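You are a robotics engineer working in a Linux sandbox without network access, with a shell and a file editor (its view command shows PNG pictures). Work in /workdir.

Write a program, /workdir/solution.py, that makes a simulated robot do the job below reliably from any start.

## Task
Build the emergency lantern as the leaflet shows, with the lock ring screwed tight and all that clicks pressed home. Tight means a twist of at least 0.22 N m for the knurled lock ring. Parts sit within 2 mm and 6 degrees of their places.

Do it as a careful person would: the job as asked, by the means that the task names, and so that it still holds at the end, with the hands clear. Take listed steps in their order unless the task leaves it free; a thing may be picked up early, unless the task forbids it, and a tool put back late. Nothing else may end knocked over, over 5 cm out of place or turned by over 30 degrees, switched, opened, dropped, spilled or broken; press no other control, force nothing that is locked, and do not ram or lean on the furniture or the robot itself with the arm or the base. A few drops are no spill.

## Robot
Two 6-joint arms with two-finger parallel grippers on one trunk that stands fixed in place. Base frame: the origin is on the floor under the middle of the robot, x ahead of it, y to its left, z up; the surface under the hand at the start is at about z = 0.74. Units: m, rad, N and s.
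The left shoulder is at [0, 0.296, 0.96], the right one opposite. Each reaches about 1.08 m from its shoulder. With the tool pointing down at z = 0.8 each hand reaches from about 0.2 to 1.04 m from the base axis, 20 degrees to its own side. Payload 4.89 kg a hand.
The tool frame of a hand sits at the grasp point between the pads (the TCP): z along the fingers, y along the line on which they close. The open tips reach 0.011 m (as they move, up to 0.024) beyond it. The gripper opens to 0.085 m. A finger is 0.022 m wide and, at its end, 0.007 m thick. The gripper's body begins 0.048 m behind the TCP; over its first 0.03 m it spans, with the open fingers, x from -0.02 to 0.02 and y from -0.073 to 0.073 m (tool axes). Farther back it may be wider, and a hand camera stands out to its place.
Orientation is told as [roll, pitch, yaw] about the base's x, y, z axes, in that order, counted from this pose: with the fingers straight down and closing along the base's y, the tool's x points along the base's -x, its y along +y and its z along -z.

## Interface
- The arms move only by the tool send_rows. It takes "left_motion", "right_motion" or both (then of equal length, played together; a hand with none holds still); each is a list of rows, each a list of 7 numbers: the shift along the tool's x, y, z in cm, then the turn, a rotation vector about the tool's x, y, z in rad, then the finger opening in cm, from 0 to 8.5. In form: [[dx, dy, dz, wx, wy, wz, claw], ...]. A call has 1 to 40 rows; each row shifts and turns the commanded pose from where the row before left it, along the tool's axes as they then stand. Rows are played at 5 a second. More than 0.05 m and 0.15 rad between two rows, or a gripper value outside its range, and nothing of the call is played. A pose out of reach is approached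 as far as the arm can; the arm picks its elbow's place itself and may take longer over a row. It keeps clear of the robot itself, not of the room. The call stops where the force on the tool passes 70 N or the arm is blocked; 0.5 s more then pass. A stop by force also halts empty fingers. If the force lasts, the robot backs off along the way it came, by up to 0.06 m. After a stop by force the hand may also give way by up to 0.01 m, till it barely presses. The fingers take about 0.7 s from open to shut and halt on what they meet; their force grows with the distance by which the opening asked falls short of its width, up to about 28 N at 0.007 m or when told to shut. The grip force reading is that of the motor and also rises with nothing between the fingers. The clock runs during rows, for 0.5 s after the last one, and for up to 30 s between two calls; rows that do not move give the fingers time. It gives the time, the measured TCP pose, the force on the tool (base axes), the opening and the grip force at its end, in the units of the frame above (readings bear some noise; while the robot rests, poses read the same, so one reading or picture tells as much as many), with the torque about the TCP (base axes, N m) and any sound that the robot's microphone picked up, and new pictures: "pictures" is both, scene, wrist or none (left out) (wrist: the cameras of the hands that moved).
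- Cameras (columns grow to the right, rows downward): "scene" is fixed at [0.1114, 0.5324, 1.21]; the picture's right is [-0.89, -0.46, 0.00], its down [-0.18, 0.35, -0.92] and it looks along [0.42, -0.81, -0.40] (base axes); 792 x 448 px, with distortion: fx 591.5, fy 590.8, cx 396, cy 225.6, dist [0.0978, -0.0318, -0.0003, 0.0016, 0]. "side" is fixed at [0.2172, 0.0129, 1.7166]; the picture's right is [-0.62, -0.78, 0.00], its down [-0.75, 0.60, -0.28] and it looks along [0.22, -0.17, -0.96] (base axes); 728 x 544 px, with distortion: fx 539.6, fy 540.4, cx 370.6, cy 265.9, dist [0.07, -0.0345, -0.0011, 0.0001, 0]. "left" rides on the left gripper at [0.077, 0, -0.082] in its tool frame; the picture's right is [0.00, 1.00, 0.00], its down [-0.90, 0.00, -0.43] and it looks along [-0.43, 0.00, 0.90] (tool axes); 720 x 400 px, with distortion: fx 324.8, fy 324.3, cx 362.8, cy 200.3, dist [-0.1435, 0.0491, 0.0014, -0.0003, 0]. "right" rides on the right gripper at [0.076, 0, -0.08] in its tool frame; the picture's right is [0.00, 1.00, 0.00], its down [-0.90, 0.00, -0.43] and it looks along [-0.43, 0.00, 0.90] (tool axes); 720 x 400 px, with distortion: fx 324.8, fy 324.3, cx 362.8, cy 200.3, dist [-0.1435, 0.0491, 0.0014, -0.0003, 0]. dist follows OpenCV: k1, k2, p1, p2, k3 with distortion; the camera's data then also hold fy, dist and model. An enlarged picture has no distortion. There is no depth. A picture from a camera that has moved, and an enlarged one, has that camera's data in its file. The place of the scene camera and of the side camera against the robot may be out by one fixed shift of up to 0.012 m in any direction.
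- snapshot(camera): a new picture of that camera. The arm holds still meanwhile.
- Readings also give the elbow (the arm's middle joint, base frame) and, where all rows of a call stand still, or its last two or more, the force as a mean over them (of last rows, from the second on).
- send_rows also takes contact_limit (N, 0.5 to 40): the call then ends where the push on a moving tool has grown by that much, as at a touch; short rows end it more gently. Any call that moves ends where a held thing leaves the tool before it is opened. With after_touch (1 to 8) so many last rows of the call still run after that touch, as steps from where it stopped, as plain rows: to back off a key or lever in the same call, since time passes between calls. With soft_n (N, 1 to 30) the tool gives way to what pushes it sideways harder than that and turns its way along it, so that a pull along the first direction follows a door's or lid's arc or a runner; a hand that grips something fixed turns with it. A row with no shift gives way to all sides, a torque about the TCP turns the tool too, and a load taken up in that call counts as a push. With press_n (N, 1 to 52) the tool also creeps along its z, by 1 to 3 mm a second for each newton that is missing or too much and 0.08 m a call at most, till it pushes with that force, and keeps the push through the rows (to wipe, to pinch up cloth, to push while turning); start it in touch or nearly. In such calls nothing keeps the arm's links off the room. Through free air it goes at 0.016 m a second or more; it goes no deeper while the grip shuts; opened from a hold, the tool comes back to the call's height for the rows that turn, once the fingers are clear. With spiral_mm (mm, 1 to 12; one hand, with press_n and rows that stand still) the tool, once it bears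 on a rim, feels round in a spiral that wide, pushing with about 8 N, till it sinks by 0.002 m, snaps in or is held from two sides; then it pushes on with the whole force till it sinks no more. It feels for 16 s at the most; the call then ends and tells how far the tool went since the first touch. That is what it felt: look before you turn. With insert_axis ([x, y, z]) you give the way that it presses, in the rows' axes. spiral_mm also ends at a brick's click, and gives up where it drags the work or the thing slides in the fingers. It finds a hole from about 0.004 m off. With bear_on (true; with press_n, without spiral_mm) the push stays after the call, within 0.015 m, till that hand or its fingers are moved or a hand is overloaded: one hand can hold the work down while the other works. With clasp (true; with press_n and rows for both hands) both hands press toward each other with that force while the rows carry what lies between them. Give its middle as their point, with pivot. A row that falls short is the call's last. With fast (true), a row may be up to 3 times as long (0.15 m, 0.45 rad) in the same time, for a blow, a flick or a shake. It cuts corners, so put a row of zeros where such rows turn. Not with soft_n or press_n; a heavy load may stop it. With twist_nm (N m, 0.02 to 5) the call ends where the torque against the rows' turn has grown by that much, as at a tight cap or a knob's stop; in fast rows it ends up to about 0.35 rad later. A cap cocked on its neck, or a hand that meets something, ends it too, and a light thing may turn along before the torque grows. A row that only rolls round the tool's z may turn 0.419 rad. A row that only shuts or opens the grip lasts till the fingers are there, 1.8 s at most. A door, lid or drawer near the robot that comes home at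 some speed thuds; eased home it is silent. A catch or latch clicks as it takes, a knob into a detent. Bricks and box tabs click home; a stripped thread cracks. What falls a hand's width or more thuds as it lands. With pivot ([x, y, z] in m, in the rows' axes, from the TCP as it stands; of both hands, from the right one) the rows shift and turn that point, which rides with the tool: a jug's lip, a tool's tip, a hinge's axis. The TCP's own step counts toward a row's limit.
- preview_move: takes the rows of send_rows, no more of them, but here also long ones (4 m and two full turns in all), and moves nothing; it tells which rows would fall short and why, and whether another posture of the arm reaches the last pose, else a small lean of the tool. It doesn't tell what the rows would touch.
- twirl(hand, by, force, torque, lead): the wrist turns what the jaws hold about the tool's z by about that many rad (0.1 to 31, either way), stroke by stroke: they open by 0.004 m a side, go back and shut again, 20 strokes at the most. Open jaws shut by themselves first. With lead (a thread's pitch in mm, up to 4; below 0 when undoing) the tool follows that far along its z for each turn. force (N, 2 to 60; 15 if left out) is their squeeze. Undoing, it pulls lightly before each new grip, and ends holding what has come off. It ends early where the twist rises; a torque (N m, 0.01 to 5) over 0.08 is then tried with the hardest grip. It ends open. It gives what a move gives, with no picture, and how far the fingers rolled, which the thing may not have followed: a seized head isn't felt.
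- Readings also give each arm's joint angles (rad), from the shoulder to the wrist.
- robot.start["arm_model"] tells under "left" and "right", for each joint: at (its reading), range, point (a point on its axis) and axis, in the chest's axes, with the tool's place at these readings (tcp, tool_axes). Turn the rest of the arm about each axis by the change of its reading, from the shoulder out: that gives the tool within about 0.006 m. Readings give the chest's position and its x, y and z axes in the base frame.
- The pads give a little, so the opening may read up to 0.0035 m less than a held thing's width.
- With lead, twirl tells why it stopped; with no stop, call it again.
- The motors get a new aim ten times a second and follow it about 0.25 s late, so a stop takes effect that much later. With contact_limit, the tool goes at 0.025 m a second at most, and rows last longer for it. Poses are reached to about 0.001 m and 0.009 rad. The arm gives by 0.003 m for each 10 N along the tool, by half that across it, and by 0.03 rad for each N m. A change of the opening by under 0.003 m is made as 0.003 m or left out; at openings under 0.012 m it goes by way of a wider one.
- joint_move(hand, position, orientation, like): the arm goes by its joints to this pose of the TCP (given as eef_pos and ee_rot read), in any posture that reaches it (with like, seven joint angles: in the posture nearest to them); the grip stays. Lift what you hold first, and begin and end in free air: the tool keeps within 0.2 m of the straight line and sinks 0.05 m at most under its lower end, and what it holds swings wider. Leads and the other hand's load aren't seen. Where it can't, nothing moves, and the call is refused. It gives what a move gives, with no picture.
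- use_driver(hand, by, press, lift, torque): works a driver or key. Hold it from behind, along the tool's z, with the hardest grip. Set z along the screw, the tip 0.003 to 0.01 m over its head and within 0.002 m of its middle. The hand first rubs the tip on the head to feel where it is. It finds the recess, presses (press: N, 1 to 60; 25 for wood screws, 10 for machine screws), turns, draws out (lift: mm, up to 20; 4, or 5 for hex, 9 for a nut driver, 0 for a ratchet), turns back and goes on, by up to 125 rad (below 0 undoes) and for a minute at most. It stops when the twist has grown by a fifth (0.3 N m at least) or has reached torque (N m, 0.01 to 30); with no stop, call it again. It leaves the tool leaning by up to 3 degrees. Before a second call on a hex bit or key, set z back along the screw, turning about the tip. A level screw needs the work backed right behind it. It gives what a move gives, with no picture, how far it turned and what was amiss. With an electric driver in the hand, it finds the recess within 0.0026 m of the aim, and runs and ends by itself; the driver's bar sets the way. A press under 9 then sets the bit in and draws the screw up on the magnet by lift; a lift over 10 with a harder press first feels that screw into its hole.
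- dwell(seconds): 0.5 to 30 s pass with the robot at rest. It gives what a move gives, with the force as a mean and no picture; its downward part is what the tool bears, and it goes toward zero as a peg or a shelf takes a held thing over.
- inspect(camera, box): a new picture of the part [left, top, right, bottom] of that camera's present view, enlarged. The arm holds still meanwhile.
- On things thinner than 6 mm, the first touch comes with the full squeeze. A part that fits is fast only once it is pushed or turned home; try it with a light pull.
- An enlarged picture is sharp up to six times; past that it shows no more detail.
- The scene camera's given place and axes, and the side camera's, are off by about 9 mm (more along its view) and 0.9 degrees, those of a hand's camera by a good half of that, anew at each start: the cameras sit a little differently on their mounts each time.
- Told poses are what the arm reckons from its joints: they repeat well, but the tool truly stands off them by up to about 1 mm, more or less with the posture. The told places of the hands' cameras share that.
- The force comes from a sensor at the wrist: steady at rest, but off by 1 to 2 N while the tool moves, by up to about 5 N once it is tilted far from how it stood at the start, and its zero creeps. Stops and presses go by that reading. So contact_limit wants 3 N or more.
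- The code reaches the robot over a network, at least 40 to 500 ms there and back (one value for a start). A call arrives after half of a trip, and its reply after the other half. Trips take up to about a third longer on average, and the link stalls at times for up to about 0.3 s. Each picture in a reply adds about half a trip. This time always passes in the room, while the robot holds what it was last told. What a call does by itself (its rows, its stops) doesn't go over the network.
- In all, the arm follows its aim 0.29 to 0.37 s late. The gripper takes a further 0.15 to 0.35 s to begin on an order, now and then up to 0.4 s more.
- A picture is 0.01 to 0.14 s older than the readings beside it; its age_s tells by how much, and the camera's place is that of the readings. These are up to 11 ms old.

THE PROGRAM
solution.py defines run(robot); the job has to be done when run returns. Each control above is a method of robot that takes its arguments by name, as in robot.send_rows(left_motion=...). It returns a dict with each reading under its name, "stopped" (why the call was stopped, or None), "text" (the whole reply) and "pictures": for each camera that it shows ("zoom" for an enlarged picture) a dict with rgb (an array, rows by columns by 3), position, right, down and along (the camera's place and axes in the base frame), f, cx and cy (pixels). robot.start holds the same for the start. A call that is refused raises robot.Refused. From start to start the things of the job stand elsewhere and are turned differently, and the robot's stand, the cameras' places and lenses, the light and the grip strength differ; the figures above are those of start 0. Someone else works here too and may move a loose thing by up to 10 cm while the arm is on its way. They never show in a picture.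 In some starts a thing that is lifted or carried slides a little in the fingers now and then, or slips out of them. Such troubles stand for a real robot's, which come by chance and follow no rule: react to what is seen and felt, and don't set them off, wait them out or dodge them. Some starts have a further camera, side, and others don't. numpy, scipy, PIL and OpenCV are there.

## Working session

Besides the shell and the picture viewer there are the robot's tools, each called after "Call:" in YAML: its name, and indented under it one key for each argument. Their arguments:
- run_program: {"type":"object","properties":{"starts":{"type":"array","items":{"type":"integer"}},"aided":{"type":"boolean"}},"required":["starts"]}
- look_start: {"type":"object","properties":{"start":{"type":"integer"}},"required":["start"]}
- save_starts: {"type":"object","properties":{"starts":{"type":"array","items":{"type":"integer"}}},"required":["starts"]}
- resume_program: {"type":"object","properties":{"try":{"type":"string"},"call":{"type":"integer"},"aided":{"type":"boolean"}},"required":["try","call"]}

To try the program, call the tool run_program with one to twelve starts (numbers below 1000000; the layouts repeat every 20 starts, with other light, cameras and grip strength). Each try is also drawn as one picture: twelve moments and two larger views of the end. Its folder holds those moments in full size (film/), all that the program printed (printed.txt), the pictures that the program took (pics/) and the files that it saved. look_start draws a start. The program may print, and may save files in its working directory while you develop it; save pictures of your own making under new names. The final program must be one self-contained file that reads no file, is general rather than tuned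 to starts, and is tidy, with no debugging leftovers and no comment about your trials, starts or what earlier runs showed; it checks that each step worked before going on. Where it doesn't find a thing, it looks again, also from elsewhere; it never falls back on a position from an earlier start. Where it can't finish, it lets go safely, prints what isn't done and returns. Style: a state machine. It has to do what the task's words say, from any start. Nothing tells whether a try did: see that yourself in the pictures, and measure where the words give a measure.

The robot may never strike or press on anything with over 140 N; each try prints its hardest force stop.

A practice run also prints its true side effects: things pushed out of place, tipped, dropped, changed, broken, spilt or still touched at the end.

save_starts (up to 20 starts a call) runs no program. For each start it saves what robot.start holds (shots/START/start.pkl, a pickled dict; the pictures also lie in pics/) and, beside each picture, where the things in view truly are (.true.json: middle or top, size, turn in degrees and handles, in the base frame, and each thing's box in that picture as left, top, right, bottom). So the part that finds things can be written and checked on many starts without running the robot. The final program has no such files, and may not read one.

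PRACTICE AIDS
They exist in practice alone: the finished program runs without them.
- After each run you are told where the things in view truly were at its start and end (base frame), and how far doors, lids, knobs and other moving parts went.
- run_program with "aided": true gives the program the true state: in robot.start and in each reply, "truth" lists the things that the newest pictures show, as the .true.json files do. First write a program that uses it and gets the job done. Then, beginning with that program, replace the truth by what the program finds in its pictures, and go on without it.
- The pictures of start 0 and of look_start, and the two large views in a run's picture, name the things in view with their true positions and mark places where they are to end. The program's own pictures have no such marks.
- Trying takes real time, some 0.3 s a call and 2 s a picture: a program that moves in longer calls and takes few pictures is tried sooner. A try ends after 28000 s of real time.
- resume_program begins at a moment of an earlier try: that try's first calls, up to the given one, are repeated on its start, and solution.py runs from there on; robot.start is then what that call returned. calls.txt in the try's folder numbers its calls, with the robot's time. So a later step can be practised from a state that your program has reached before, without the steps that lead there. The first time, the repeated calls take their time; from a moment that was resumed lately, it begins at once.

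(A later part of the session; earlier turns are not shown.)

```bash
cd /workdir && cat src/d_arm.py src/b_table.py
```

```text
# ---------------------------------------------------------------- arms

class Link:
    """The connection to the robot; it keeps the newest reply."""

    def __init__(self, robot):
        self.robot, self.reply = robot, robot.start
        self.latched = False  # whether a catch has been heard to take, and none to let go since

    def call(self, control, **arguments):
        try:
            self.reply = {**self.reply, **getattr(self.robot, control)(**arguments)}
        except self.robot.Refused as refusal:
            raise Trouble(f'{control} was refused: {refusal}') from refusal
        for sound in re.findall('snap|click|pop', ' '.join(re.findall('^heard.*', self.reply['text'], re.M))):
            self.latched = sound != 'pop'
        return self.reply


class Arm:
    UPPER, FORE, OFFSET, WRIST, HAND = 0.425, 0.392, 0.134, 0.1, 0.242
    THICKNESS = np.array([75, 70, 75, 60, 60, 55, 48, 42]) * MM  # how far the arm stands out round each of the points along its links

    def __init__(self, link, name):
        start = link.robot.start
        model = start['arm_model'][name]
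        self.link, self.name, self.side = link, name, 1 if name == 'left' else -1
        self.base = np.add(start['chest position'], model['point'][0])
        self.rest = hand_down(self.base + [0.25, 0, 0.17])  # where the hand waits while the other one works
        self.limits = np.delete(np.array(model['range']), 2, 0)
        self.limits[2, 0], self.limits[4] = 0.15, (0.3, np.pi - 0.3)  # not with the elbow or the wrist stretched out
        self.lens = start['pictures'][name]
        self.camera = Camera()
        self.opening, self.aimed = WIDE_OPEN, self.tool
        self.part, self.grip = None, None  # what the hand holds, and the tool's pose in its frame
        self.span, self.imprint = 0, None  # the opening, and how the part looked, when it was taken

    def reading(self, key):
        return np.array(self.link.reply[f'{self.name}_{key}'])

    @property
    def tool(self):
        return pose(self.reading('eef_pos'), Rotation.from_euler('xyz', self.reading('ee_rot')).as_matrix() @ TOOL_DOWN)

    @property
    def width(self):
        return float(self.reading('width'))

    @property
    def carried(self):
        return self.tool @ inverse(self.grip)

    @property
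    def slipped(self):
        """Whether the fingers have shut further than what they held would let them."""
        return self.part is not None and self.width < min(0.5 * self.span, self.span - 0.6 * MM)

    @property
    def load(self):
        """Points on what the hand holds, in the tool's frame."""
        return apply(inverse(self.grip), self.part.mesh.cloud(8 * MM)) if self.part else np.zeros((0, 3))

    def posture(self, tools):
        """For tool poses (..., 4, 4): the joint angles, how far they are from their limits, and points along the links."""
        x, z = tools[..., :3, 0], tools[..., :3, 2]
        centre = tools[..., :3, 3] - self.HAND * z
        out = centre - self.base
        radius = np.maximum(norm(out[..., :2]), 1.01 * self.OFFSET)
        heading = np.arctan2(out[..., 1], out[..., 0]) + self.side * np.arcsin(self.OFFSET / radius)
        ahead = np.stack([np.cos(heading), np.sin(heading), 0 * heading], -1)
        left = np.cross(UP, ahead)
        wrist_axis = unit(np.cross(z, left))
        wrist = centre - self.WRIST * wrist_axis
        reach, height = ((wrist - self.base) * ahead).sum(-1), wrist[..., 2] - self.base[2]
        elbow = np.arccos(np.clip((reach ** 2 + height ** 2 - self.UPPER ** 2 - self.FORE ** 2)
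                                  / (2 * self.UPPER * self.FORE), -1, 1))
        shoulder = np.arctan2(reach, height) - np.arctan2(self.FORE * np.sin(elbow), self.UPPER + self.FORE * np.cos(elbow))
        pitch = shoulder + elbow + np.arctan2(wrist_axis[..., 2], (wrist_axis * ahead).sum(-1))
        bend = np.arccos(np.clip(-self.side * (z * left).sum(-1), -1, 1))
        roll = self.side * np.arctan2((np.cross(wrist_axis, x) * z).sum(-1), -(wrist_axis * x).sum(-1))
        angles = np.stack([-self.side * heading, shoulder, elbow, pitch, bend, roll], -1)
        spare = np.minimum(angles - self.limits[:, 0], self.limits[:, 1] - angles).min(-1)
        outward = self.side * left
        joint = self.base + self.UPPER * (np.sin(shoulder)[..., None] * ahead + np.cos(shoulder)[..., None] * UP)
        housing = wrist + self.OFFSET * outward
        links = [joint + 0.015 * outward, (joint + housing) / 2, housing + 0.015 * outward, (housing + wrist) / 2,
                 wrist - 0.012 * wrist_axis, (wrist + centre) / 2, centre - 0.012 * z, centre + 0.06 * z]
        return angles, spare, np.stack(links, -2)

    def line(self, start, goal, step=0.045, angle=0.14):
        """Poses from start (left out) to goal, turning the way round that the last joint allows."""
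        (lean_a, yaw_a), (lean_b, yaw_b) = (lean_and_yaw(T[:3, :3] @ TOOL_DOWN) for T in (start, goal))
        change = np.diff(self.posture(np.array([start, goal]))[0], axis=0)[0]
        by_joints = self.side * (change[5] - change[0])
        yaw = by_joints + wrapped(yaw_b - yaw_a - by_joints)
        shift = goal[:3, 3] - start[:3, 3]
        count = int(np.ceil(max(norm(shift) / step, (norm(lean_b - lean_a) + abs(yaw)) / angle, 1e-6)))
        shares = (np.r_[0.5:count, count] if count > 2 else np.arange(1, count + 1)) / count
        return [pose(start[:3, 3] + s * shift, turn(lean_a + s * (lean_b - lean_a)) @ turn([0, 0, yaw_a + s * yaw]) @ TOOL_DOWN)
                for s in shares]

    def send(self, rows, **options):
        """Plays rows of (shift, turn) with the present opening; returns why they were stopped, if they were."""
        for row in rows:
            self.aimed = self.aimed @ pose(row[:3], turn(row[3:]))
        rows = [[*(100 * float(v) for v in row[:3]), *map(float, row[3:]), 100 * self.opening] for row in rows]
        for k in range(0, len(rows), 40):
            if self.link.call('send_rows', **{f'{self.name}_motion': rows[k:k + 40]}, **options)['stopped']:
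                break
        # The arm lands within a step of its resolution from the aim; only a larger miss is taken in full.
        miss = twist(inverse(self.aimed) @ self.tool)
        miss *= np.repeat([1 if norm(part) > step else 0.25 for part, step in ((miss[:3], MM), (miss[3:], 0.009))], 3)
        self.aimed = self.aimed @ pose(miss[:3], turn(miss[3:]))
        if self.slipped:
            raise Missing(self.part)
        return self.link.reply['stopped']

    def follow(self, poses, **options):
        steps = [twist(inverse(a) @ b) for a, b in zip([self.aimed] + poses, poses)]
        return self.send(steps + [np.zeros(6)] * 2, **options)

    def glide(self, *goals, step=0.045):
        """Moves through free air along straight lines."""
        poses = []
        for goal in goals:
            poses += self.line(poses[-1] if poses else self.aimed, goal, step)
        stopped = self.follow(poses)
        if stopped:
            raise Blocked(stopped)

    def aim(self, goal):
        """Goes slowly to a pose close by, and makes up for a miss."""
        for _ in range(3):
            self.glide(goal, step=0.015)
            distance, angle = apart(self.tool, goal)
            if distance < 0.75 * MM and angle < 0.008:
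                break

    def feel(self, goal, limit, step=2 * MM):
        """Moves straight toward a pose until the push has grown by limit; returns whether it did."""
        return bool(self.follow(self.line(self.aimed, goal, step), contact_limit=limit))

    def set_opening(self, opening):
        self.opening = float(np.clip(opening, 0, WIDE_OPEN))
        return self.send([np.zeros(6)] * 2)

    def preview(self, tool):
        """The camera's whole view as it would be with the hand at that pose, for its geometry only."""
        lens, held = self.lens, [(self.part.mesh, tool @ inverse(self.grip))]
        return View(lens['rgb'], lens['f'], (lens['cx'], lens['cy']), tool, self.width, self.camera, held)

    def picture(self, centre=None, size=None, box=None):
        """An enlarged picture about `size` high round a point, or of a box of the plain picture."""
        lens = self.lens
        if box is None:
            point = apply(inverse(self.tool @ self.camera.mount), centre)
            depth = max(point[2], 0.05)
            middle = cv2.projectPoints(np.array([[*point[:2], depth]]), np.zeros(3), np.zeros(3),
                                       np.array([[lens['f'], 0, lens['cx']], [0, lens['f'], lens['cy']], [0, 0, 1]]),
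                                       np.array(lens['dist']))[0].ravel()
            whole = np.array(lens['rgb'].shape[1::-1])
            half = whole / 2 * np.clip(size * lens['f'] / depth / whole[1], 1 / 6, 1)
            middle = np.clip(middle, half, whole - half)
            box = [*(middle - half), *(middle + half)]
        for _ in range(3):
            before = self.tool
            shot = self.link.call('inspect', camera=self.name, box=[int(round(v)) for v in box])['pictures']['zoom']
            distance, angle = apart(before, self.tool)
            if distance < 0.25 * MM and angle < 0.0021:
                break
        held = [(self.part.mesh, self.carried)] if self.part else []
        return View(shot['rgb'], shot['f'], (shot['cx'], shot['cy']), self.tool, self.width, self.camera, held)


# ---------------------------------------------------------------- parts

SIDES = {'bottom': (0, 0, -1), 'top': (0, 0, 1), 'front': (0, -1, 0), 'back': (0, 1, 0), 'left': (-1, 0, 0), 'right': (1, 0, 0)}
FLANKS = 'front', 'back', 'left', 'right'
QUARTER_TURNS = Rotation.create_group('O').as_matrix().round()
ROUND = 0
X, Y, Z = range(3)


def lying(side, yaw):
    return turn(yaw * UP) @ turn(swing(np.array(SIDES[side], float), -UP))


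@dataclass(eq=False)
class Part:
    name: str
    shape: list
    host: str = None  # the part that its seat is measured from
    seat: tuple = (0, 0, 0)
    entry: float = 0  # how far above its seat it can first touch the lantern
    zones: tuple = ()  # (axis, middle, size) of the blocks that the pads may close on
    ways: int = 1  # how many ways round it fits its seat
    rests: tuple = ('bottom',)  # the sides that it is likely to lie on
    stands: tuple = ('bottom',)  # the sides that it may be set down on
    press: tuple = None  # for a part that clicks: the height of the face to press on, and the opening that suits it
    loose: float = 0  # how far above its seat it may rest before it is pressed or screwed home
    gap: float = 7  # how far the pads may stand off it before they close
    least_hold: float = 20  # the least area under a pad

    def __post_init__(self):
        self.mesh, self.tone = Mesh(self.shape), self.shape[0][1]
        self.seat, self.entry, self.loose, self.gap = pose(np.array(self.seat) * MM), self.entry * MM, self.loose * MM, self.gap * MM
        self.telling = 0 if self.tone in ('white', 'grey', None) else 0.6  # how far its tone tells it from the table
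        self.body = Mesh([entry for entry in self.shape if entry[1]] or self.shape)
        self.size = np.ptp(self.body.points, axis=0)
        self.middle = self.size[2] / 2 * UP
        hull = ConvexHull(self.body.points)
        self.hull, self.planes = self.body.points[hull.vertices] - self.middle, hull.equations
        count = self.ways or 24
        self.symmetries = np.array([spin(2 * np.pi * k / count) for k in range(count)])
        turns = []
        for R in QUARTER_TURNS:
            if abs(abs(R) @ self.size - self.size).max() < 4.5 * MM and not any(self.same_way(R, other) for other in turns):
                turns.append(R)
        bulk = Mesh(self.shape[:1]).middle * UP
        self.lookalikes = [pose(bulk, R) @ pose(-bulk) for R in turns]

    def same_way(self, A, B, limit=0.2):
        """Whether two rotations leave the part the same way round."""
        x, _, z = (A[:3, :3] * B[:3, :3]).sum(0)
        return min(z, {ROUND: 1, 1: x, 2: abs(x)}[self.ways]) > np.cos(limit)

    def alike(self, A, B):
        return any(self.same_way(A, T) and norm(apply(A - T, self.middle)) < 3 * MM for T in B @ self.lookalikes)

    def overlaps(self, T, things):
        """Whether one of the things, other than a stand, reaches well into the part."""
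        for mesh, other in (thing for thing in things if thing[0] not in STANDS):
            cores = [mesh.middle] * (4 if mesh.radius < 0.045 else 0)
            points = apply(inverse(T) @ other, np.vstack([mesh.cloud(), *cores]))
            points = points[norm(points - self.middle) < self.mesh.radius]
            if ((points @ self.planes[:, :3].T + self.planes[:, 3]).max(1) < -3.5 * MM).sum() > 3:
                return True
        return False

    def height_lying(self, R):
        """How high its middle is over what it lies on."""
        return -((self.mesh.points - self.middle) @ R[2]).min()

    def placed(self, spot, R):
        return pose(spot + self.height_lying(R) * UP, R) @ pose(-self.middle)

    def rest_of(self, T):
        return max(SIDES, key=lambda side: -T[2, :3] @ SIDES[side])

    def steadiness(self, R):
        """How nearly it lies on a side that it may be set down on."""
        return max(-R[2] @ SIDES[side] for side in self.stands)

    def level(self, T):
        """T's rotation with the lean taken out."""
        return turn(swing(T[:3, :3] @ SIDES[self.rest_of(T)], -UP)) @ T[:3, :3]

    @lru_cache(None)
    def level_turns(self, rests):
        """Rotations that cover the ways in which the part may lie on these sides, save those that look alike."""
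        same = [T[:3, :3] for T in self.lookalikes if abs(T[:3, :3]) @ self.size @ self.size > 0.995 * self.size @ self.size]
        count = int(np.clip(self.mesh.radius / (1.5 * MM), 12, 36))
        turns = []
        for R in (lying(side, yaw) for side in rests for yaw in np.arange(2 * count) * np.pi / count):
            if not any(self.same_way(R @ alike, other, 0.02) for alike in same for other in turns):
                turns.append(R)
        return turns

    @cached_property
    def grips(self):
        """All ways to hold the part: the tool's poses in its frame, the widths held, and how poor each hold is."""
        found = []
        for axis, middle, size in self.zones:
            middle, size = np.array(middle) * MM, np.array(size) * MM
            width, face = size[axis], np.where(np.arange(3) == axis, 0, size)
            face = (np.mgrid[:16, :16].reshape(2, -1).T / 16 - 15 / 32) @ np.delete(np.diag(face), axis, 0)
            for degrees in range(0, 360, 15):
                y = np.eye(3)[axis]
                z = turn(np.radians(degrees) * y) @ -np.eye(3)[X if axis == Z else Z]
                R = np.column_stack([np.cross(y, z), y, z])
                (u, _, v), cloud = (face @ R).T, (self.mesh.cloud(1.5 * MM) - middle) @ R
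                beside = abs(cloud[:, 1]) - width / 2
                shares = [0, -0.5, 0.5] if degrees % 90 == 0 or self.ways == ROUND else np.linspace(-0.9, 0.9, 9)
                for aside in np.array(shares) * (u.max() + 4 * MM):
                    off = abs(cloud[:, 0] - aside)
                    finger, wide = (off < 12 * MM) & (beside > 0.3 * MM), off < 21 * MM
                    lanes = ((finger & (beside < self.gap + 8 * MM), -0.8 * MM), (finger & (beside < self.gap + 15 * MM), 5 * MM),
                             (wide & (beside > 0.3 * MM), 36 * MM), (wide & (beside > -5 * MM), 44 * MM), (off < 45 * MM, 52 * MM))
                    deepest = min(v.max() + 3 * MM, *(cloud[lane, 2].min(initial=1) + room for lane, room in lanes))
                    for depth in np.arange(deepest, v.min() + 3 * MM, -max(1.3 * MM, min(np.ptp(v) / 16, width))):
                        touched = face[(abs(u - aside) < 10.5 * MM) & (v < depth - 0.3 * MM) & (v > depth - 36 * MM)]
                        if len(touched) / 256 * size.prod() / width > self.least_hold * MM ** 2:
                            spread = max(np.sqrt(touched.var(0).sum()), MM)
                            lever = norm((middle + touched.mean(0) - self.middle)[:2])
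                            cost = (3 * MM / spread) ** 2 + lever / 0.06 + abs(aside) / 0.05
                            G = pose(middle + R @ [aside, 0, depth - tip_of(width)], R)
                            found += [(G @ spin(half), width, cost) for half in (0, np.pi)[:1 + (self.ways == 1)]]
        return [np.array(column) for column in zip(*found)]

    def pinches(self, T):
        """Like grips, but across any corners of the part as it lies at T: enough to shift it, though not to fit it."""
        found, heading = [], np.arctan2(*flattest(T)[1::-1])
        for yaw, lean in product(heading + np.radians(range(0, 360, 10)), np.radians(np.arange(-60, 61, 7.5))):
            R = T[:3, :3].T @ turn(yaw * UP) @ turn([0, lean, 0]) @ TOOL_DOWN
            across, (u, y, v) = (self.mesh.points - self.middle) @ R[:, 1], ((self.body.cloud() - self.middle) @ R).T
            width = 2 * MM * np.ceil(np.ptp(across) / (2 * MM) - 0.2)
            for aside in (0, -4 * MM, 4 * MM):
                touch = max(v[(abs(u - aside) < 9.5 * MM) & (side > side.max() - 2.5 * MM)].min(initial=1) for side in (y, -y))
                for depth in np.arange(2.5, 14, 1.2) * MM if width < 0.078 and touch < 1 else ():
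                    tcp = R @ [aside, (across.min() + across.max()) / 2, touch + depth - tip_of(width)]
                    found.append((pose(self.middle + tcp, R), width, (6 * MM / depth) ** 2 + abs(aside) / 0.01))
        return [np.array(column) for column in zip(*found)]


def round_part(radius, bottom, top):
    return dict(zones=((Y, (0, 0, (bottom + top) / 2), (6, 2 * radius, top - bottom)),), ways=ROUND, stands=('bottom', 'front'))


def block_zones(middle, size):
    return (X, middle, size), (Y, middle, size)


PANEL = dict(entry=30, zones=block_zones((0, 0, 16), (31, 7.2, 32)), rests=('bottom', 'front', 'back'), stands=('bottom', 'front', 'back'))
BOARD = Part('board', [(box(270, 230, 0, 6), 'wood')], ways=2)
CASE = Part('case', [(box(138, 58, 0, 65.7, radius=9.7), 'green')], ways=2)
PARTS = {part.name: part for part in (
    Part('chassis', chassis_shape(), zones=((Y, (-26.1, 11, 18), (57.4, 25.4, 9.8)), *block_zones((36.1, 7, 21.5), (34.9, 30.8, 16.8)))),
    Part('battery', battery_shape(), 'chassis', (-26.1, 11, 13.1), 10, block_zones((0, 0, 17.9), (51.8, 19.7, 35.8)), stands=tuple(SIDES)),
    Part('card', card_shape(), 'chassis', (-26.1, -8, 13), 18,
         ((Y, (0, 0, 21), (50, 1.6, 42)), (X, (11.5, -3.05, 28.5), (11.3, 4.5, 10.8))), stands=('back',), gap=3.4, least_hold=6),
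    Part('relay', relay_shape(), 'chassis', (36.1, 7, 25), 17, block_zones((0, 0, 13), (27.8, 23.7, 26)), 2, FLANKS + ('bottom',), FLANKS, (26, 0), 6),
    Part('shell', shell_shape(), 'chassis', (0, 0, 7.5), 48,
         ((Y, (0, 0, 28.9), (32, 58, 57.8)), *((Z, (0, y, 28.9), (32, 2.9, 57.8)) for y in (-27.5, 27.5))),
         stands=('bottom', 'left', 'right'), press=(57.8, 48), loose=1.5),
    Part('rocker', rocker_shape(), 'shell', (-30.15, -27.55, 26), **PANEL),
    Part('jack', jack_shape(), 'shell', (30.15, -27.55, 26), **PANEL),
    Part('deck', deck_shape(), 'shell', (0, 0, 57.8), 5,
         ((Y, (0, 0, 4), (110, 58, 7.9)), *block_zones((-43.35, 0, 17.6), (13.8, 34.2, 19.2))), press=(16.6, 36), loose=1.5),
    Part('diode', diode_shape(), 'deck', (0, 0, 8), 9, **round_part(17.1, 0, 18)),
    Part('reflector', reflector_shape(), 'deck', (0, 0, 26), 8, **round_part(18.05, 0, 18)),
    Part('dome', dome_shape(), 'deck', (0, 0, 15), 30, **round_part(21.4, 2.5, 46)),
    Part('ring', ring_shape(), 'deck', (0, 0, 8.2), 61, **round_part(29, 0, 12), loose=4.5),
    Part('fuse', fuse_shape(), 'deck', (-43.35, 0, 22.2), 18, block_zones((0, 0, 10.7), (8.6, 29.1, 21.4)), 2,
         ('left', 'right', 'bottom'), ('left', 'right'), (21.4, 0), 6),
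    Part('knob', knob_shape(), 'deck', (42.25, 0, 10.5), 9, **round_part(8.95, 0, 14), press=(15, 0), loose=2),
    Part('handle', handle_shape(), 'deck', (0, 0, 8.1), 10, ((Y, (0, 0, 90.7), (67.3, 13.7, 11.6)), (X, (61.2, 0, 55), (7.6, 11.4, 60))), 2,
         stands=('front',), press=(97.3, 0), loose=2),
)}
EASIEST_FIRST = 'deck shell handle chassis battery card dome ring knob fuse diode relay rocker jack reflector'.split()
LAMP_PARTS = 'deck handle dome ring knob fuse diode reflector'.split()
TWINS = {'rocker': 'jack', 'jack': 'rocker'}

# The grey stands on the right and on the left board.
STANDS = (Mesh([(solid, None) for solid in (box(35, 15.5, 6, 20, -108, -70), box(18, 14, 6, 16, 120, -61.4), box(18, 14, 6, 16, 120, 61.4))]),
          Mesh([(solid, None) for solid in (box(30, 33, 6, 19.5, -95, -72.5), box(9, 7, 6, 20, -13, -19.5), box(9, 7, 6, 20, -13, -70.5),
                                            *(socket((14.5, 39), (9.5, 34), 6, 10, 6, -95, y, 0.1) for y in (65, -5.5)))]))
```

```bash
cd /workdir && for d in runs/029_start*; do echo -n "$d: "; tail -1 $d/calls.txt | cut -c1-110; done; tail -3 runs/029_start211/log.txt | cut -c1-200; cat dev/hooks.py | head -80
```

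```text
runs/029_start204: 661 1592.4 s send_rows
runs/029_start208: 686 1570.7 s send_rows
runs/029_start210: 730 1781.2 s send_rows
runs/029_start211: 927 2207.5 s send_rows
runs/029_start212: 667 1566.6 s send_rows
runs/029_start213: 666 1498.8 s send_rows
runs/029_start214: 674 1480.7 s send_rows
runs/029_start215: 719 1603.0 s send_rows
runs/029_start216: 672 1540.0 s send_rows
runs/029_start217: 696 1519.2 s send_rows
runs/029_start218: 628 1677.7 s send_rows
runs/029_start219: 659 1409.5 s send_rows
[926] free handle 0.85 moved [0.1 0.2 0.1 -0.2 0 0] terr [0 0 -1] tilt 0/0 yaw -1/-1.0
[926] == finish  clock 2200 real 2927 cpu 226 rss 454
[927] PRINT The lantern is built.


# ======== dev hooks
import pickle as _pk, os as _os, time as _time, io as _io
np.set_printoptions(suppress=True,linewidth=200,precision=1)
_D=dict(calls=0,n=0,job=None,truth={},t0=_time.time())
_log=open('log.txt','a',buffering=1); _print=print
def say(*a): _print(f"[{_D['calls']}]",*a,file=_log)
def print(*a): say('PRINT',*a); _print(*a)
def _f(v,n=1): return '['+' '.join('0' if abs(x)<.5*10**-n else f'{x:.{n}f}' for x in v)+']'
def _tw(T): return _f(np.r_[T[:3,3]*1000,np.degrees(turn_vector(T[:3,:3]))])
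def _truth(name,T):
    t=[v for k,v in _D['truth'].items() if name in k.split()]
    if not t or T is None: return ''
    t=t[0]; return f"terr {_f((apply(T,PARTS[name].mesh.middle)-t['centre'])*1000,0)} tilt {np.degrees(np.arccos(min(1,T[2,2]))):.0f}/{t['tilt']} yaw {np.degrees(np.arctan2(T[1,0],T[0,0])):.0f}/{t['yaw']}"
def note(kind,*a):
    if kind=='plan':
        p=a[0]; tilt=lambda T:np.degrees(np.arccos(np.clip(-(T@p.grip)[2,2],-1,1)))
        say(f"plan {p.arm.name} {p.purpose} cost {p.cost:.1f} w {p.width*1000:.0f} gap {p.gap*1000:.0f}/{p.room*1000:.0f} tilt {tilt(p.origin):.0f}/{tilt(p.place):.0f} grip {(p.grip[:3,3]*1000).round(1)}")
    elif not a or isinstance(a[0],str) and len(a)<3: say(kind,*a)
    elif isinstance(a[0],str):
        name,score,T,views=a[:4]; s=''
        if len(a)>4 and T is not None:
            F=a[5] if len(a)>5 else pose(apply(a[4],PARTS[name].mesh.middle)); s=f'moved {_tw(inverse(F)@T@inverse(a[4])@F)}'
        say(kind,name,f'{score:.2f}',s,_truth(name,T))
        if views and KEEP and (T is not None or kind=='find'):
            things=_D['job'].bench.things(name)
            _pk.dump(dict(truth=dict(_D['truth']),built=list(_D['job'].bench.built),name=name,T=T,before=a[4] if len(a)>4 else None,poses=dict(_D['job'].bench.poses),boards=_D['job'].bench.boards,
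                views=[dict(jpg=cv2.imencode('.jpg',v.rgb,[1,97])[1],f=v.f,c=v.centre,tool=v.tool,width=v.width,mount=v.camera.mount,grey=v.camera.grey,held=[(_D['job'].part.name,h[1]) for h in v.hand[1:]]) for v in views]),open(f"v{_D['calls']:04d}_{kind}_{name}.pkl",'wb'))
    else:
        T,arm=a[:2]; r=arm.link.reply; d=arm.tool
        say(kind,'off',_f((d-T)[:3,3]*1000),_f(np.degrees(turn_vector(d[:3,:3]@T[:3,:3].T))),'F',_f(arm.reading('wrist_force'),0),f'w {arm.width*1000:.1f}',('TOUCH' if 'as was asked' in (r['stopped'] or '') else (r['stopped'] or '')[:120]),*a[2:])
_view=View.__init__
def _vi(self,rgb,f,centre,tool,width,camera,held=()): _view(self,rgb,f,centre,tool,width,camera,held); self.width=width
View.__init__=_vi
_call=Link.call
def _c(self,control,**k):
    if _D['calls']>1400 or _time.time()-_D['t0']>CAP: raise SystemExit('dev cap')
    _D['calls']+=1; r=_call(self,control,**k)
    for t in r.get('truth',[]) if control=='inspect' else []: _D['truth'][t['name']]=t
    for l in r['text'].split('\n'):
        if any(w in l.lower() for w in('sound','click','thud','heard','slid','fell','short','crack','leant','stopped')) and 'as was asked' not in l: say('   >>',l[:200])
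    if VERBOSE: open('replies.txt','a').write(f"#{_D['calls']} {control} { {a:b for a,b in k.items() if 'motion' not in a} }\n{r['text']}\n")
    return r
Link.call=_c
class _P(_pk.Pickler):
    def persistent_id(self,o):
        if isinstance(o,Part): return ('part',o.name)
        if isinstance(o,Trouble): return ('none',)
        if isinstance(o,Link): return ('link',)
        if isinstance(o,View): return ('none',)
        if isinstance(o,np.ndarray) and o.size>100000: return ('shape',o.shape)
    def reducer_override(self,o):
        if type(o).__name__ in globals() and type(o) is globals()[type(o).__name__] and type(o).__name__ in('Job','Handling','Workshop','Bench','Arm','Camera','Plan','Imprint'):
            return dict,(),None,None,iter([('__cls',type(o).__name__),*o.__dict__.items()])
        return NotImplemented
def _revive(o,memo):
    if id(o) in memo: return memo[id(o)]
    if type(o) is dict and '__cls' in o:
        n=memo[id(o)]=object.__new__(globals()[o['__cls']]); n.__dict__.update({k:_revive(v,memo) for k,v in o.items() if k!='__cls'}); return n
    if type(o) is Counter: return o
    if type(o) in(list,tuple): n=memo[id(o)]=type(o)(_revive(v,memo) for v in o); return n
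    return o
def _wrap(name):
    f=getattr(Job,name)
    def g(self):
        _D['job']=self; say('==',name,self.part.name if self.part else '',f"clock {self.shop.link.reply['clock']:.0f} real {_time.time()-_D['t0']:.0f} cpu {_time.process_time():.0f} rss {__import__('resource').getrusage(0).ru_maxrss//1024}",
            )
        with open(f"s{_D['calls']:04d}_{name}.pkl",'wb') as o: _P(o).dump((self,name,_D['calls']))
        if (name,self.part and self.part.name)==STOP: return None
        return f(self)
    g.__name__=name; setattr(Job,name,g)
for _n in STATES:
    if hasattr(Job,_n): _wrap(_n)
_run=run
def run(robot):
    _D['t0']=_time.time()
    for t in robot.start.get('truth',[]): _D['truth'][t['name']]=t
    if not RESUME: return _run(robot)
    link=Link(robot)
```

```bash
cd /workdir && cat src/a_geometry.py src/e_bench.py
```

```text
"""Builds the emergency lantern of the leaflet.

The hand cameras are calibrated on the finger pads, the parts are found by fitting their
shapes to the pictures, and each part is taken with a grip that also suits its seat.
Lengths are metres, except in the shape and grip tables, which are millimetres.
"""
import re
from collections import Counter
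from dataclasses import dataclass
from functools import cached_property, lru_cache
from itertools import product

import cv2
import numpy as np
from scipy.spatial import ConvexHull
from scipy.spatial.transform import Rotation

MM = 1e-3
UP = np.array([0., 0., 1.])
TOOL_DOWN = np.diag([-1., 1., -1.])
TABLE = 0.74
BOARD_TOP = TABLE + 6 * MM
WIDE_OPEN = 85 * MM


class Trouble(Exception):
    """A step did not work; the state machine decides how to go on."""


class Blocked(Trouble):
    """An arm has met something on a way that was thought free."""


class Missing(Trouble):
    """A part is not where it was thought to be."""

    def __init__(self, part):
        super().__init__(f'the {part.name} is not where it was')
        self.part = part


def first(entry):
    return entry[0]


# ---------------------------------------------------------------- poses

def turn(vector):
    return cv2.Rodrigues(np.asarray(vector, float))[0]


def turn_vector(R):
    return Rotation.from_matrix(R).as_rotvec()


def pose(position=(0, 0, 0), R=np.eye(3)):
    T = np.eye(4)
    T[:3, :3], T[:3, 3] = R, position
    return T


def twist(T):
    return np.r_[T[:3, 3], turn_vector(T[:3, :3])]


def spin(angle):
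    return pose(R=turn([0, 0, angle]))


def hand_down(position, yaw=0.):
    return pose(position, turn(yaw * UP) @ TOOL_DOWN)


def shifted(T, shift):
    T = T.copy()
    T[..., :3, 3] += shift
    return T


def raised(T, height):
    return shifted(T, height * UP)


def inverse(T):
    return np.linalg.inv(T)


def apply(T, points):
    return np.asarray(points) @ T[:3, :3].T + T[:3, 3]


def norm(v):
    return np.sqrt(np.einsum('...i,...i', v, v))


def unit(v):
    return v / np.maximum(norm(v), 1e-12)[..., None]


def swing(a, b):
    """The shortest turn that takes the unit vector a to b, as a rotation vector."""
    axis = np.cross(a, b)
    if norm(axis) < 1e-9:
        return np.zeros(3) if np.dot(a, b) > 0 else np.pi * unit(np.cross(a, np.roll(a, 1) + [0, 1e-3, 0]))
    return unit(axis) * np.arctan2(norm(axis), np.dot(a, b))


def lean_and_yaw(R):
    """Splits R into a lean of its z axis and a yaw: R = turn(lean) @ turn(yaw * UP)."""
    lean = swing(UP, R[:, 2])
    level = turn(-lean) @ R
    return lean, np.arctan2(level[1, 0], level[0, 0])


def flattest(T):
    """The level direction of that axis of a pose which leans least."""
    return unit(T[:3, np.argmin(abs(T[2, :3]))] * [1, 1, 0])


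def wrapped(angle):
    return (angle + np.pi) % (2 * np.pi) - np.pi


def apart(A, B):
    """The distance and the angle between two poses."""
    return norm(A[:3, 3] - B[:3, 3]), norm(turn_vector(A[:3, :3].T @ B[:3, :3]))


# ---------------------------------------------------------------- meshes

def rect(width, depth, radius=0, x=0, y=0):
    corners = []
    for k, (sx, sy) in enumerate(((1, 1), (-1, 1), (-1, -1), (1, -1))):
        for a in (np.linspace(0, np.pi / 2, 6) + k * np.pi / 2 if radius else [0]):
            corners.append((x + sx * (width / 2 - radius) + radius * np.cos(a),
                            y + sy * (depth / 2 - radius) + radius * np.sin(a)))
    return np.array(corners)


def circle(radius, x=0, y=0, n=32):
    a = np.arange(n) * 2 * np.pi / n
    return np.stack([x + radius * np.cos(a), y + radius * np.sin(a)], 1)


def loft(*levels, capped=True):
    """A solid through a list of (outline, height)."""
    rings = [np.column_stack([outline, np.broadcast_to(z, len(outline))]) for outline, z in levels]
    if capped:
        first, last = (np.broadcast_to(r.mean(0), r.shape) for r in (rings[0], rings[-1]))
        rings = [first] + rings + [last]
    return np.array(rings)


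def box(width, depth, bottom, top, x=0, y=0, radius=0):
    outline = rect(width, depth, radius, x, y)
    return loft((outline, bottom), (outline, top))


def lathe(*profile, x=0, y=0, n=32, capped=True):
    return loft(*[(circle(r, x, y, n), z) for r, z in profile], capped=capped)


def socket(outer, inner, bottom, top, floor, x=0, y=0, lead=1.2):
    wall, hole = rect(*outer, 0, x, y), rect(*inner, 0, x, y)
    mouth = rect(inner[0] + 2 * lead, inner[1] + 2 * lead, 0, x, y)
    return loft((wall, bottom), (wall, top), (mouth, top), (hole, top - lead), (hole, floor))


def facing(solid):
    """Lays a solid down so that its height points to the front (-y) and its y points up."""
    return np.stack([solid[..., 0], -solid[..., 2], solid[..., 1]], -1)


class Mesh:
    """Solids (in millimetres), each with the tone that it shows in a picture."""

    def __init__(self, solids):
        points, quads, edges, sides, owner = [], [], [], [], []
        for k, (solid, _) in enumerate(solids):
            levels, around, _ = solid.shape
            v = np.arange(levels * around).reshape(levels, around) + sum(map(len, points))
            w = np.roll(v, -1, 1)
            f = np.arange((levels - 1) * around).reshape(-1, around) + len(owner)
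            quads.append(np.stack([v[:-1], w[:-1], w[1:], v[1:]], -1).reshape(-1, 4))
            edges += [np.stack([v[:-1], w[:-1]], -1), np.stack([v[:-1], v[1:]], -1)]
            sides += [np.stack([f, np.roll(f, 1, 0)], -1), np.stack([np.roll(f, 1, 1), f], -1)]
            points.append(solid.reshape(-1, 3) * MM)
            owner += [k] * f.size
        self.tones = [tone for _, tone in solids]
        self.owner = np.array(owner)
        self.points, self.quads = np.vstack(points), np.vstack(quads)
        corners = self.points[self.quads]
        cross = np.cross(corners[:, 2] - corners[:, 0], corners[:, 3] - corners[:, 1])
        self.areas, self.normals, self.centres = norm(cross) / 2, unit(cross), corners.mean(1)
        edges, sides = (np.vstack([a.reshape(-1, 2) for a in group]) for group in (edges, sides))
        bend = (self.normals[sides[:, 0]] * self.normals[sides[:, 1]]).sum(1)
        real = (norm(self.points[edges[:, 0]] - self.points[edges[:, 1]]) > 2e-5) & (bend < 0.9999)
        self.edges, self.sides, self.sharp = edges[real], sides[real], bend[real] < 0.85
        halves = np.vstack([self.quads[:, [0, 1, 2]], self.quads[:, [0, 2, 3]]])
        a, b, c = self.points[halves.T]
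        real = norm(np.cross(b - a, c - a)) > 1e-8
        self.triangles, self.triangle_face = halves[real], np.tile(np.arange(len(self.quads)), 2)[real]
        self.middle = (self.points.min(0) + self.points.max(0)) / 2
        self.radius = norm(self.points - self.middle).max()

    def fronts(self, eye):
        return ((eye - self.centres) * self.normals).sum(1) > 0

    @lru_cache(None)
    def cloud(self, spacing=3 * MM):
        """Points all over the surface, edges and corners included."""
        found = []
        for a, b, c, d in self.points[self.quads]:
            s, t = (np.linspace(0, 1, int(np.ceil(max(norm(p), norm(q)) / spacing)) + 1)
                    for p, q in ((b - a, c - d), (d - a, c - b)))
            s, t = s[:, None, None], t[:, None]
            found.append(((a + (b - a) * s) * (1 - t) + (d + (c - d) * s) * t).reshape(-1, 3))
        found = np.vstack(found)
        return found[np.unique(np.round(found / spacing * 2.5), axis=0, return_index=True)[1]]

    @cached_property
    def spots(self):
        """Points inside the faces that have a known tone, and the face of each."""
        weight = self.areas / np.sqrt(np.bincount(self.owner, self.areas))[self.owner]
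        weight = np.cumsum(weight * np.array([tone is not None for tone in self.tones])[self.owner])
        k = np.arange(360 if weight[-1] else 0)
        face = np.searchsorted(weight, (k + 0.5) / 360 * weight[-1])
        s, t = (0.12 + 0.76 * (k[:, None] * step % 1) for step in (0.7549, 0.5698))
        a, b, c, d = self.points[self.quads[face].T]
        return (a + (b - a) * s) * (1 - t) + (d + (c - d) * s) * t, face


# ---------------------------------------------------------------- the bench

class Bench:
    """What is known to stand where."""

    def __init__(self):
        self.boards, self.leaflet, self.poses, self.built = [], None, {}, []
        self.snags = []  # poses at which a hand has failed to take hold

    @property
    def gap(self):
        """The middle of the strip of table between the boards."""
        return (self.boards[0][:3, 3] + self.boards[1][:3, 3]) / 2

    def things(self, *without):
        return [(PARTS[name].mesh, T) for name, T in self.poses.items() if name not in without] + list(zip(STANDS, self.boards))

    def group(self, name):
        """The parts that move together with this one."""
        return self.built if name in self.built else [name]

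    def put(self, name, T):
        change = T @ inverse(self.poses.setdefault(name, T))
        for member in self.group(name):
            self.poses[member] = change @ self.poses[member]

    def seat(self, part):
        return self.poses[part.host] @ part.seat if part.host else self.work_spot(part)

    def seated(self, part, T):
        seat = self.seat(part)
        return norm(apply(T, part.middle) - apply(seat, part.middle)) < 2.5 * MM and part.same_way(T, seat, 0.1)

    def work_spot(self, part):
        """Where the lantern is built: on the table between the boards, clear of loose parts."""
        terrain, points = Terrain(self, part.name), part.mesh.cloud(8 * MM)
        spots = [self.gap + [x, y, 0] for x in (-0.07, -0.05, -0.09, -0.02, 0.02) for y in (0.01, -0.015, 0.035)]
        return pose(max(spots, key=lambda spot: sum(terrain.room(points + spot, margin).min() > -MM for margin in (4, 12, 22))))


@lru_cache(None)
def hand_points(narrow_mm, wide_mm):
    """Points on the finger ends, close together, and on the rest of the hand, as it goes from one opening to another."""
    fine = np.vstack([gripper_mesh(opening).cloud(3 * MM) for opening in {narrow_mm, wide_mm}])
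    coarse, limit = gripper_mesh(wide_mm).cloud(8 * MM), tip_of(wide_mm * MM) - 30 * MM
    return np.float32(fine[fine[:, 2] > limit]), np.float32(coarse[coarse[:, 2] <= limit])


class Terrain:
    """How high everything stands, as a map, with the leaflet, the cloth and the wall as places to keep out of."""

    def __init__(self, bench, *without):
        right = bench.boards[0][:3, 3]
        self.corner = right[:2] + [-0.45, -0.3]
        x, y = (np.float32(along) for along in np.ogrid[-0.45:0.45:MM, -0.3:0.9:MM])
        foot, facing = np.float32([bench.leaflet[:3, 3] - right, bench.leaflet[:3, 0]])
        leaflet = np.minimum(((x - foot[0]) * facing[0] + (y - foot[1]) * facing[1]) * 2.1, 0.27) * ((y > -0.13) & (y < 0.48))
        cloth = np.minimum(4 * np.minimum(y - 0.605, x), 0.15)
        self.heights = np.float32(TABLE + np.maximum(np.maximum(leaflet, cloth), y < -0.243))
        self.wall, self.snags = right[1] - 0.243, bench.snags
        drawn = np.zeros_like(self.heights)
        faces = np.concatenate([apply(T, mesh.points)[mesh.quads[mesh.normals @ T[2, :3] > 0.05]]
                                for mesh, T in bench.things(*without) + [(BOARD.mesh, T) for T in bench.boards]])
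        for face in faces[np.argsort(faces[..., 2].max(1))]:
            cv2.fillConvexPoly(drawn, np.int32((face[:, 1::-1] - self.corner[::-1]) / MM * 16), float(face[:, 2].max()), shift=4)
        self.heights = np.maximum(self.heights, drawn)
        self.widened = {0: self.heights}

    def room(self, points, margin_mm):
        """How far points are above whatever stands within a margin of them."""
        if margin_mm not in self.widened:
            form = cv2.MORPH_ELLIPSE if margin_mm < 8 else cv2.MORPH_RECT
            self.widened[margin_mm] = cv2.dilate(self.heights, cv2.getStructuringElement(form, (2 * margin_mm + 1,) * 2))
        i, j = (np.clip(((points[..., k] - float(self.corner[k])) / MM + 0.5).astype(np.int32), 0, self.heights.shape[k] - 1) for k in (0, 1))
        return points[..., 2] - self.widened[margin_mm][i, j]

    def clears(self, tools, points, margin_mm, over):
        """For each tool pose, whether the points of the hand keep clear."""
        tools = np.float32(tools)
        return self.room(points @ tools[:, :3, :3].transpose(0, 2, 1) + tools[:, None, :3, 3], margin_mm).min(1) > over

    def reachable(self, arm, tools, reserve=1):
        """For each tool pose, whether the arm gets there with its links clear; a goal wants more reserve than a path."""
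        _, spare, links = arm.posture(tools)
        from_other_hand = norm(np.minimum(links - arm.rest[:3, 3] * [1, -1, 1], [np.inf, np.inf, 0])).min(-1)
        room = np.minimum((self.room(links, 40) - arm.THICKNESS).min(-1), self.room(links[..., :3, :], 70).min(-1) - 0.06)
        return (spare > 0.04 + 0.11 * reserve) & (room > 0.006 * reserve) \
            & (links[..., 1].min(-1) > self.wall + 0.062 + 0.003 * reserve) & (from_other_hand > 0.14 + 0.03 * reserve)

    def passable(self, arm, tools, margin_mm, reserve=1):
        """For each tool pose, whether the arm and the hand, with what it holds, have room there."""
        points = np.vstack([gripper_mesh(round(opening / MM)).cloud(8 * MM) for opening in {arm.width, arm.opening}] + [arm.load])
        return self.reachable(arm, tools, reserve) & self.clears(tools, points, margin_mm, margin_mm * MM)

    def route(self, arm, goal):
        """Way points to a goal: straight if that is free, else up, over and down."""
        start = arm.tool

        def free(a, b, margin_mm, floor=0.):
            tools = np.array([a] + arm.line(a, b, 0.015, 0.1))
            lowest = (tools[:, 2, :3] @ np.vstack([arm.load, [0, 0, 0.025]]).T).min(1) + tools[:, 2, 3]
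            return lowest.min() > floor and self.passable(arm, tools, margin_mm, 0).all()

        def drawn_in(T, height, pull):
            toward = unit((arm.base - T[:3, 3]) * [1, 1, 0]) + [0, 0.5 * (T[1, 3] < self.wall + 0.2), 0]
            return pose([*(T[:3, 3] + pull * toward)[:2], max(height, T[2, 3])], T[:3, :3])

        # Long moves stay higher than any loose part, which may have been put somewhere else meanwhile.
        floor = TABLE + 0.07 if apart(start, goal)[0] > 0.1 else 0
        if free(start, goal, 10, floor):
            return [goal]
        for pull in (0, 0.04, 0.08, 0.14, 0.2):
            for height in np.arange(min(start[2, 3], goal[2, 3]), 1.16, 0.025):
                ups = [[raised(T, 0.5 * max(height - T[2, 3], 0)), drawn_in(T, height, pull)] for T in (start, goal)]
                if free(ups[0][1], ups[1][1], 15, floor) and (pull == 0 or all(free(*pair, 4) for pair in ups)):
                    return (ups[0] + ups[1][::-1] if pull else [ups[0][1], ups[1][1]]) + [goal]
        raise Trouble('there is no free way for the arm')


def way_out(tool):
    """Upward, as nearly as the hand can go without brushing what lies between its fingers."""
    return unit(UP - tool[..., :3, 1] * tool[..., 2:3, 1])


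@dataclass
class Plan:
    arm: Arm
    grip: np.ndarray  # the tool's pose in the part's frame
    width: float
    gap: float  # between each pad and the part as the hand comes down
    origin: np.ndarray  # the part's pose where the hand takes it
    place: np.ndarray  # and where it lets go
    room: float  # how far each pad may back off there
    purpose: str  # 'fit' it in its seat, lay it down to 'regrip' it, 'shift' it out of a corner, or 'clear' it away
    cost: float


class Holds:
    """All grips on a part at one pose, and what each would cost each arm; a cost is a lower bound until it is checked."""
    CLEARANCES = (2.5, 1, 0.7, 1), (4, 2, 1.2, 0.3), (7, 4, 2, 0)  # gap, margin beside, margin below, cost

    def __init__(self, terrain, arms, grips, widths, ways, rise):
        self.terrain, self.tools, self.widths = terrain, ways[:, None] @ grips, widths
        tilt = np.arccos(np.clip(-self.tools[..., 2, 2], -1, 1))
        left = (tilt < np.radians(62)) & (abs(self.tools[..., 2, 1]) < 0.45)
        for width in np.unique(self.widths):
            chosen = left & (self.widths == width)
            corners = np.unique(gripper_mesh(round(width / MM)).points, axis=0)
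            left[chosen] = terrain.clears(self.tools[chosen], np.float32(corners), 1, 0.7 * MM)
        self.costs, self.gaps = np.full((len(arms), *left.shape), np.inf), np.zeros(left.shape)
        tools = self.tools[left]
        snagged = sum(3. * ((norm((tools - T)[:, :3, 3]) < 0.012) & (abs((tools * T)[:, :3, 1:3].sum(1)).min(1) > 0.95)) for T in terrain.snags)
        for costs, arm in zip(self.costs, arms):
            angles = arm.posture(tools)[0]
            strain = snagged + 1.5 * tilt[left] ** 2 + 0.8 * ramp(angles[:, 2], 0.8, 0.3) + 0.01 * angles[:, 5] ** 2
            costs[left] = np.where(terrain.reachable(arm, tools) & terrain.reachable(arm, raised(tools, rise)), strain, np.inf)

    @property
    def bounds(self):
        """For each arm and grip, the cost with the part the best way round."""
        return self.costs.min(1)

    def check(self, arms, grips):
        """Works out the room for the best way round of these grips; returns whether that was known of all."""
        ways = self.costs[arms, :, grips].argmin(1)
        ways, grips = np.unique([ways, grips], axis=1)
        ways, grips = (index[self.gaps[ways, grips] == 0] for index in (ways, grips))
        for width in np.unique(self.widths[grips]):
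            chosen = self.widths[grips] == width
            tools, extra, gaps = self.tools[ways[chosen], grips[chosen]], np.full(chosen.sum(), np.inf), np.full(chosen.sum(), -1.)
            left = np.arange(len(tools))
            for gap, beside, below, cost in self.CLEARANCES:
                fingers, body = hand_points(round(width / MM), round(width / MM + 2 * gap))
                for back in (0, 0.02):
                    left = left[self.terrain.clears(shifted(tools[left], back * way_out(tools[left])), fingers, beside, below * MM)]
                left = left[self.terrain.clears(tools[left], body, beside + 3, below * MM + MM)]
                extra[left], gaps[left] = cost, gap * MM
            self.costs[:, ways[chosen], grips[chosen]] += extra
            self.gaps[ways[chosen], grips[chosen]] = gaps
        return not len(grips)

    def chosen(self, arm, grip):
        way = self.costs[arm, :, grip].argmin()
        return self.tools[way, grip], self.gaps[way, grip]


class Planner:
    """Chooses an arm and a grip that suit both where a part lies and where it is to go."""
    DETOUR = 3  # the cost of setting the part down on the way

    def __init__(self, bench, arms, part, *without):
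        self.bench, self.arms, self.part = bench, arms, part
        self.terrain = Terrain(bench, part.name, *without)
        (self.grips, self.widths, self.flaws), self.ways = part.grips, part.symmetries

    def holds(self, T, rise=0.07):
        return Holds(self.terrain, self.arms, self.grips, self.widths, T @ self.ways, rise)

    def free_spots(self, count, footprint=None, shunned=()):
        """Level places to set the part down, with room all round: between the boards if possible, but far from shunned points."""
        x, y = np.mgrid[-0.15:0.12:0.01, -0.33:0.33:0.01]
        spots = self.bench.gap + np.column_stack([x.ravel(), y.ravel(), 0 * x.ravel()])
        spots[:, 2] -= self.terrain.room(spots, 0)
        if footprint is None:
            footprint = np.vstack([circle(share * (self.part.mesh.radius + 5 * MM), n=24) for share in (0.35, 0.7, 1)])
        spots = spots[(abs(self.terrain.room(spots[:, None] + footprint @ np.eye(2, 3), 2)).max(1) < MM) & (spots[:, 2] < BOARD_TOP + MM)]
        room = sum(self.terrain.room(spots, margin) > -8 * MM for margin in (25, 35, 45, 60, 75)) - 6 * norm(spots - self.bench.gap)
        room += sum(20 * np.minimum(norm(spots - point), 0.2) for point in shunned)
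        chosen = []
        for spot in spots[np.argsort(-room)]:
            if len(chosen) < count and all(norm(spot - other) > 0.1 for other in chosen):
                chosen.append(spot)
        return chosen

    def bounds(self, here, there):
        return here.bounds + there.bounds + self.flaws

    def between(self, here, there, purpose):
        """The cheapest plan with a grip that has room at both ends, or None."""
        while True:
            total = self.bounds(here, there)
            best = np.argsort(total, axis=None)[:min(40, np.isfinite(total).sum())]
            if not len(best):
                return None
            arms, grips = np.unravel_index(best, total.shape)
            if all([end.check(arms[:1], grips[:1]) for end in (here, there)]):
                (tool, gap), (goal, room) = (end.chosen(arms[0], grips[0]) for end in (here, there))
                origin = self.bench.poses[self.part.name]
                grip, gap, room = inverse(origin) @ tool, min(gap, self.part.gap), min(room, self.part.gap)
                return Plan(self.arms[arms[0]], grip, self.widths[grips[0]], gap, origin, goal @ inverse(grip), room, purpose, total.min())
            here.check(arms, grips)
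            there.check(arms, grips)

    def cost(self, here, there):
        plan = self.between(here, there, 'regrip')
        return plan.cost if plan else np.inf

    def plan(self):
        """The first move of the cheapest way to the seat, by way of up to two other places, or None."""
        part, here = self.part, self.holds(self.bench.poses[self.part.name])
        end = self.holds(self.bench.seat(part), part.entry + 0.04)
        plans = [plan for plan in [self.between(here, end, 'fit')] if plan]
        if all(plan.cost > 6.5 for plan in plans):
            turns = [lying(side, k * np.pi / 4) for side in part.stands for k in range(1 if (part.ways, side) == (ROUND, 'bottom') else 8)]
            stops = [self.holds(part.placed(spot, R)) for spot in self.free_spots(3) for R in turns]
            onward = [self.DETOUR + self.cost(stop, end) for stop in stops]
            for stop, rest in zip(stops, onward):
                plan = self.between(here, stop, 'regrip')
                if plan:
                    further = [self.DETOUR + self.bounds(stop, other).min() + last
                               for other, last in zip(stops, onward) if last < rest - self.DETOUR]
                    plan.cost += min([rest] + further)
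                    plans.append(plan)
        plans = [plan for plan in plans if plan.cost < np.inf] or self.shifts()
        return min(plans, key=lambda plan: plan.cost, default=None)

    def shifts(self):
        """Plans that take the part to a free spot, and tip it as far as can be toward a side that it may lie on."""
        part, T = self.part, self.bench.poses[self.part.name]
        (self.grips, self.widths, self.flaws), self.ways = part.pinches(T) or part.grips, np.eye(4)[None]
        here, spots = self.holds(T), self.free_spots(3)
        tipped = [turn(angle * turn(k * np.pi / 4 * UP) @ flattest(T)) @ T[:3, :3] for k in range(8) for angle in (0.8, 1.4, 1.75, 2.05)]
        for R in sorted([part.level(T), T[:3, :3], *tipped], key=part.steadiness, reverse=True) if np.isfinite(here.bounds).any() else ():
            plans = [self.between(here, self.holds(part.placed(spot, turn(yaw * UP) @ R)), 'shift') for spot in spots for yaw in range(6)]
            if any(plans):
                return [plan for plan in plans if plan]
        return []

    def aside(self, hemmed_in):
        """A plan that sets the part down as it lies, out of the way of another part and of the work, or None."""
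        part, T = self.part, self.bench.poses[self.part.name]
        here, R = self.holds(T), part.level(T)
        shunned = self.bench.poses.get(hemmed_in.name, T)[:3, 3], self.bench.seat(hemmed_in)[:3, 3], self.bench.gap
        spots = self.free_spots(8, (part.mesh.cloud(8 * MM) - part.middle) @ R[:2].T, shunned)
        return next(filter(None, (self.between(here, self.holds(part.placed(spot, R)), 'clear') for spot in spots)), None)
```

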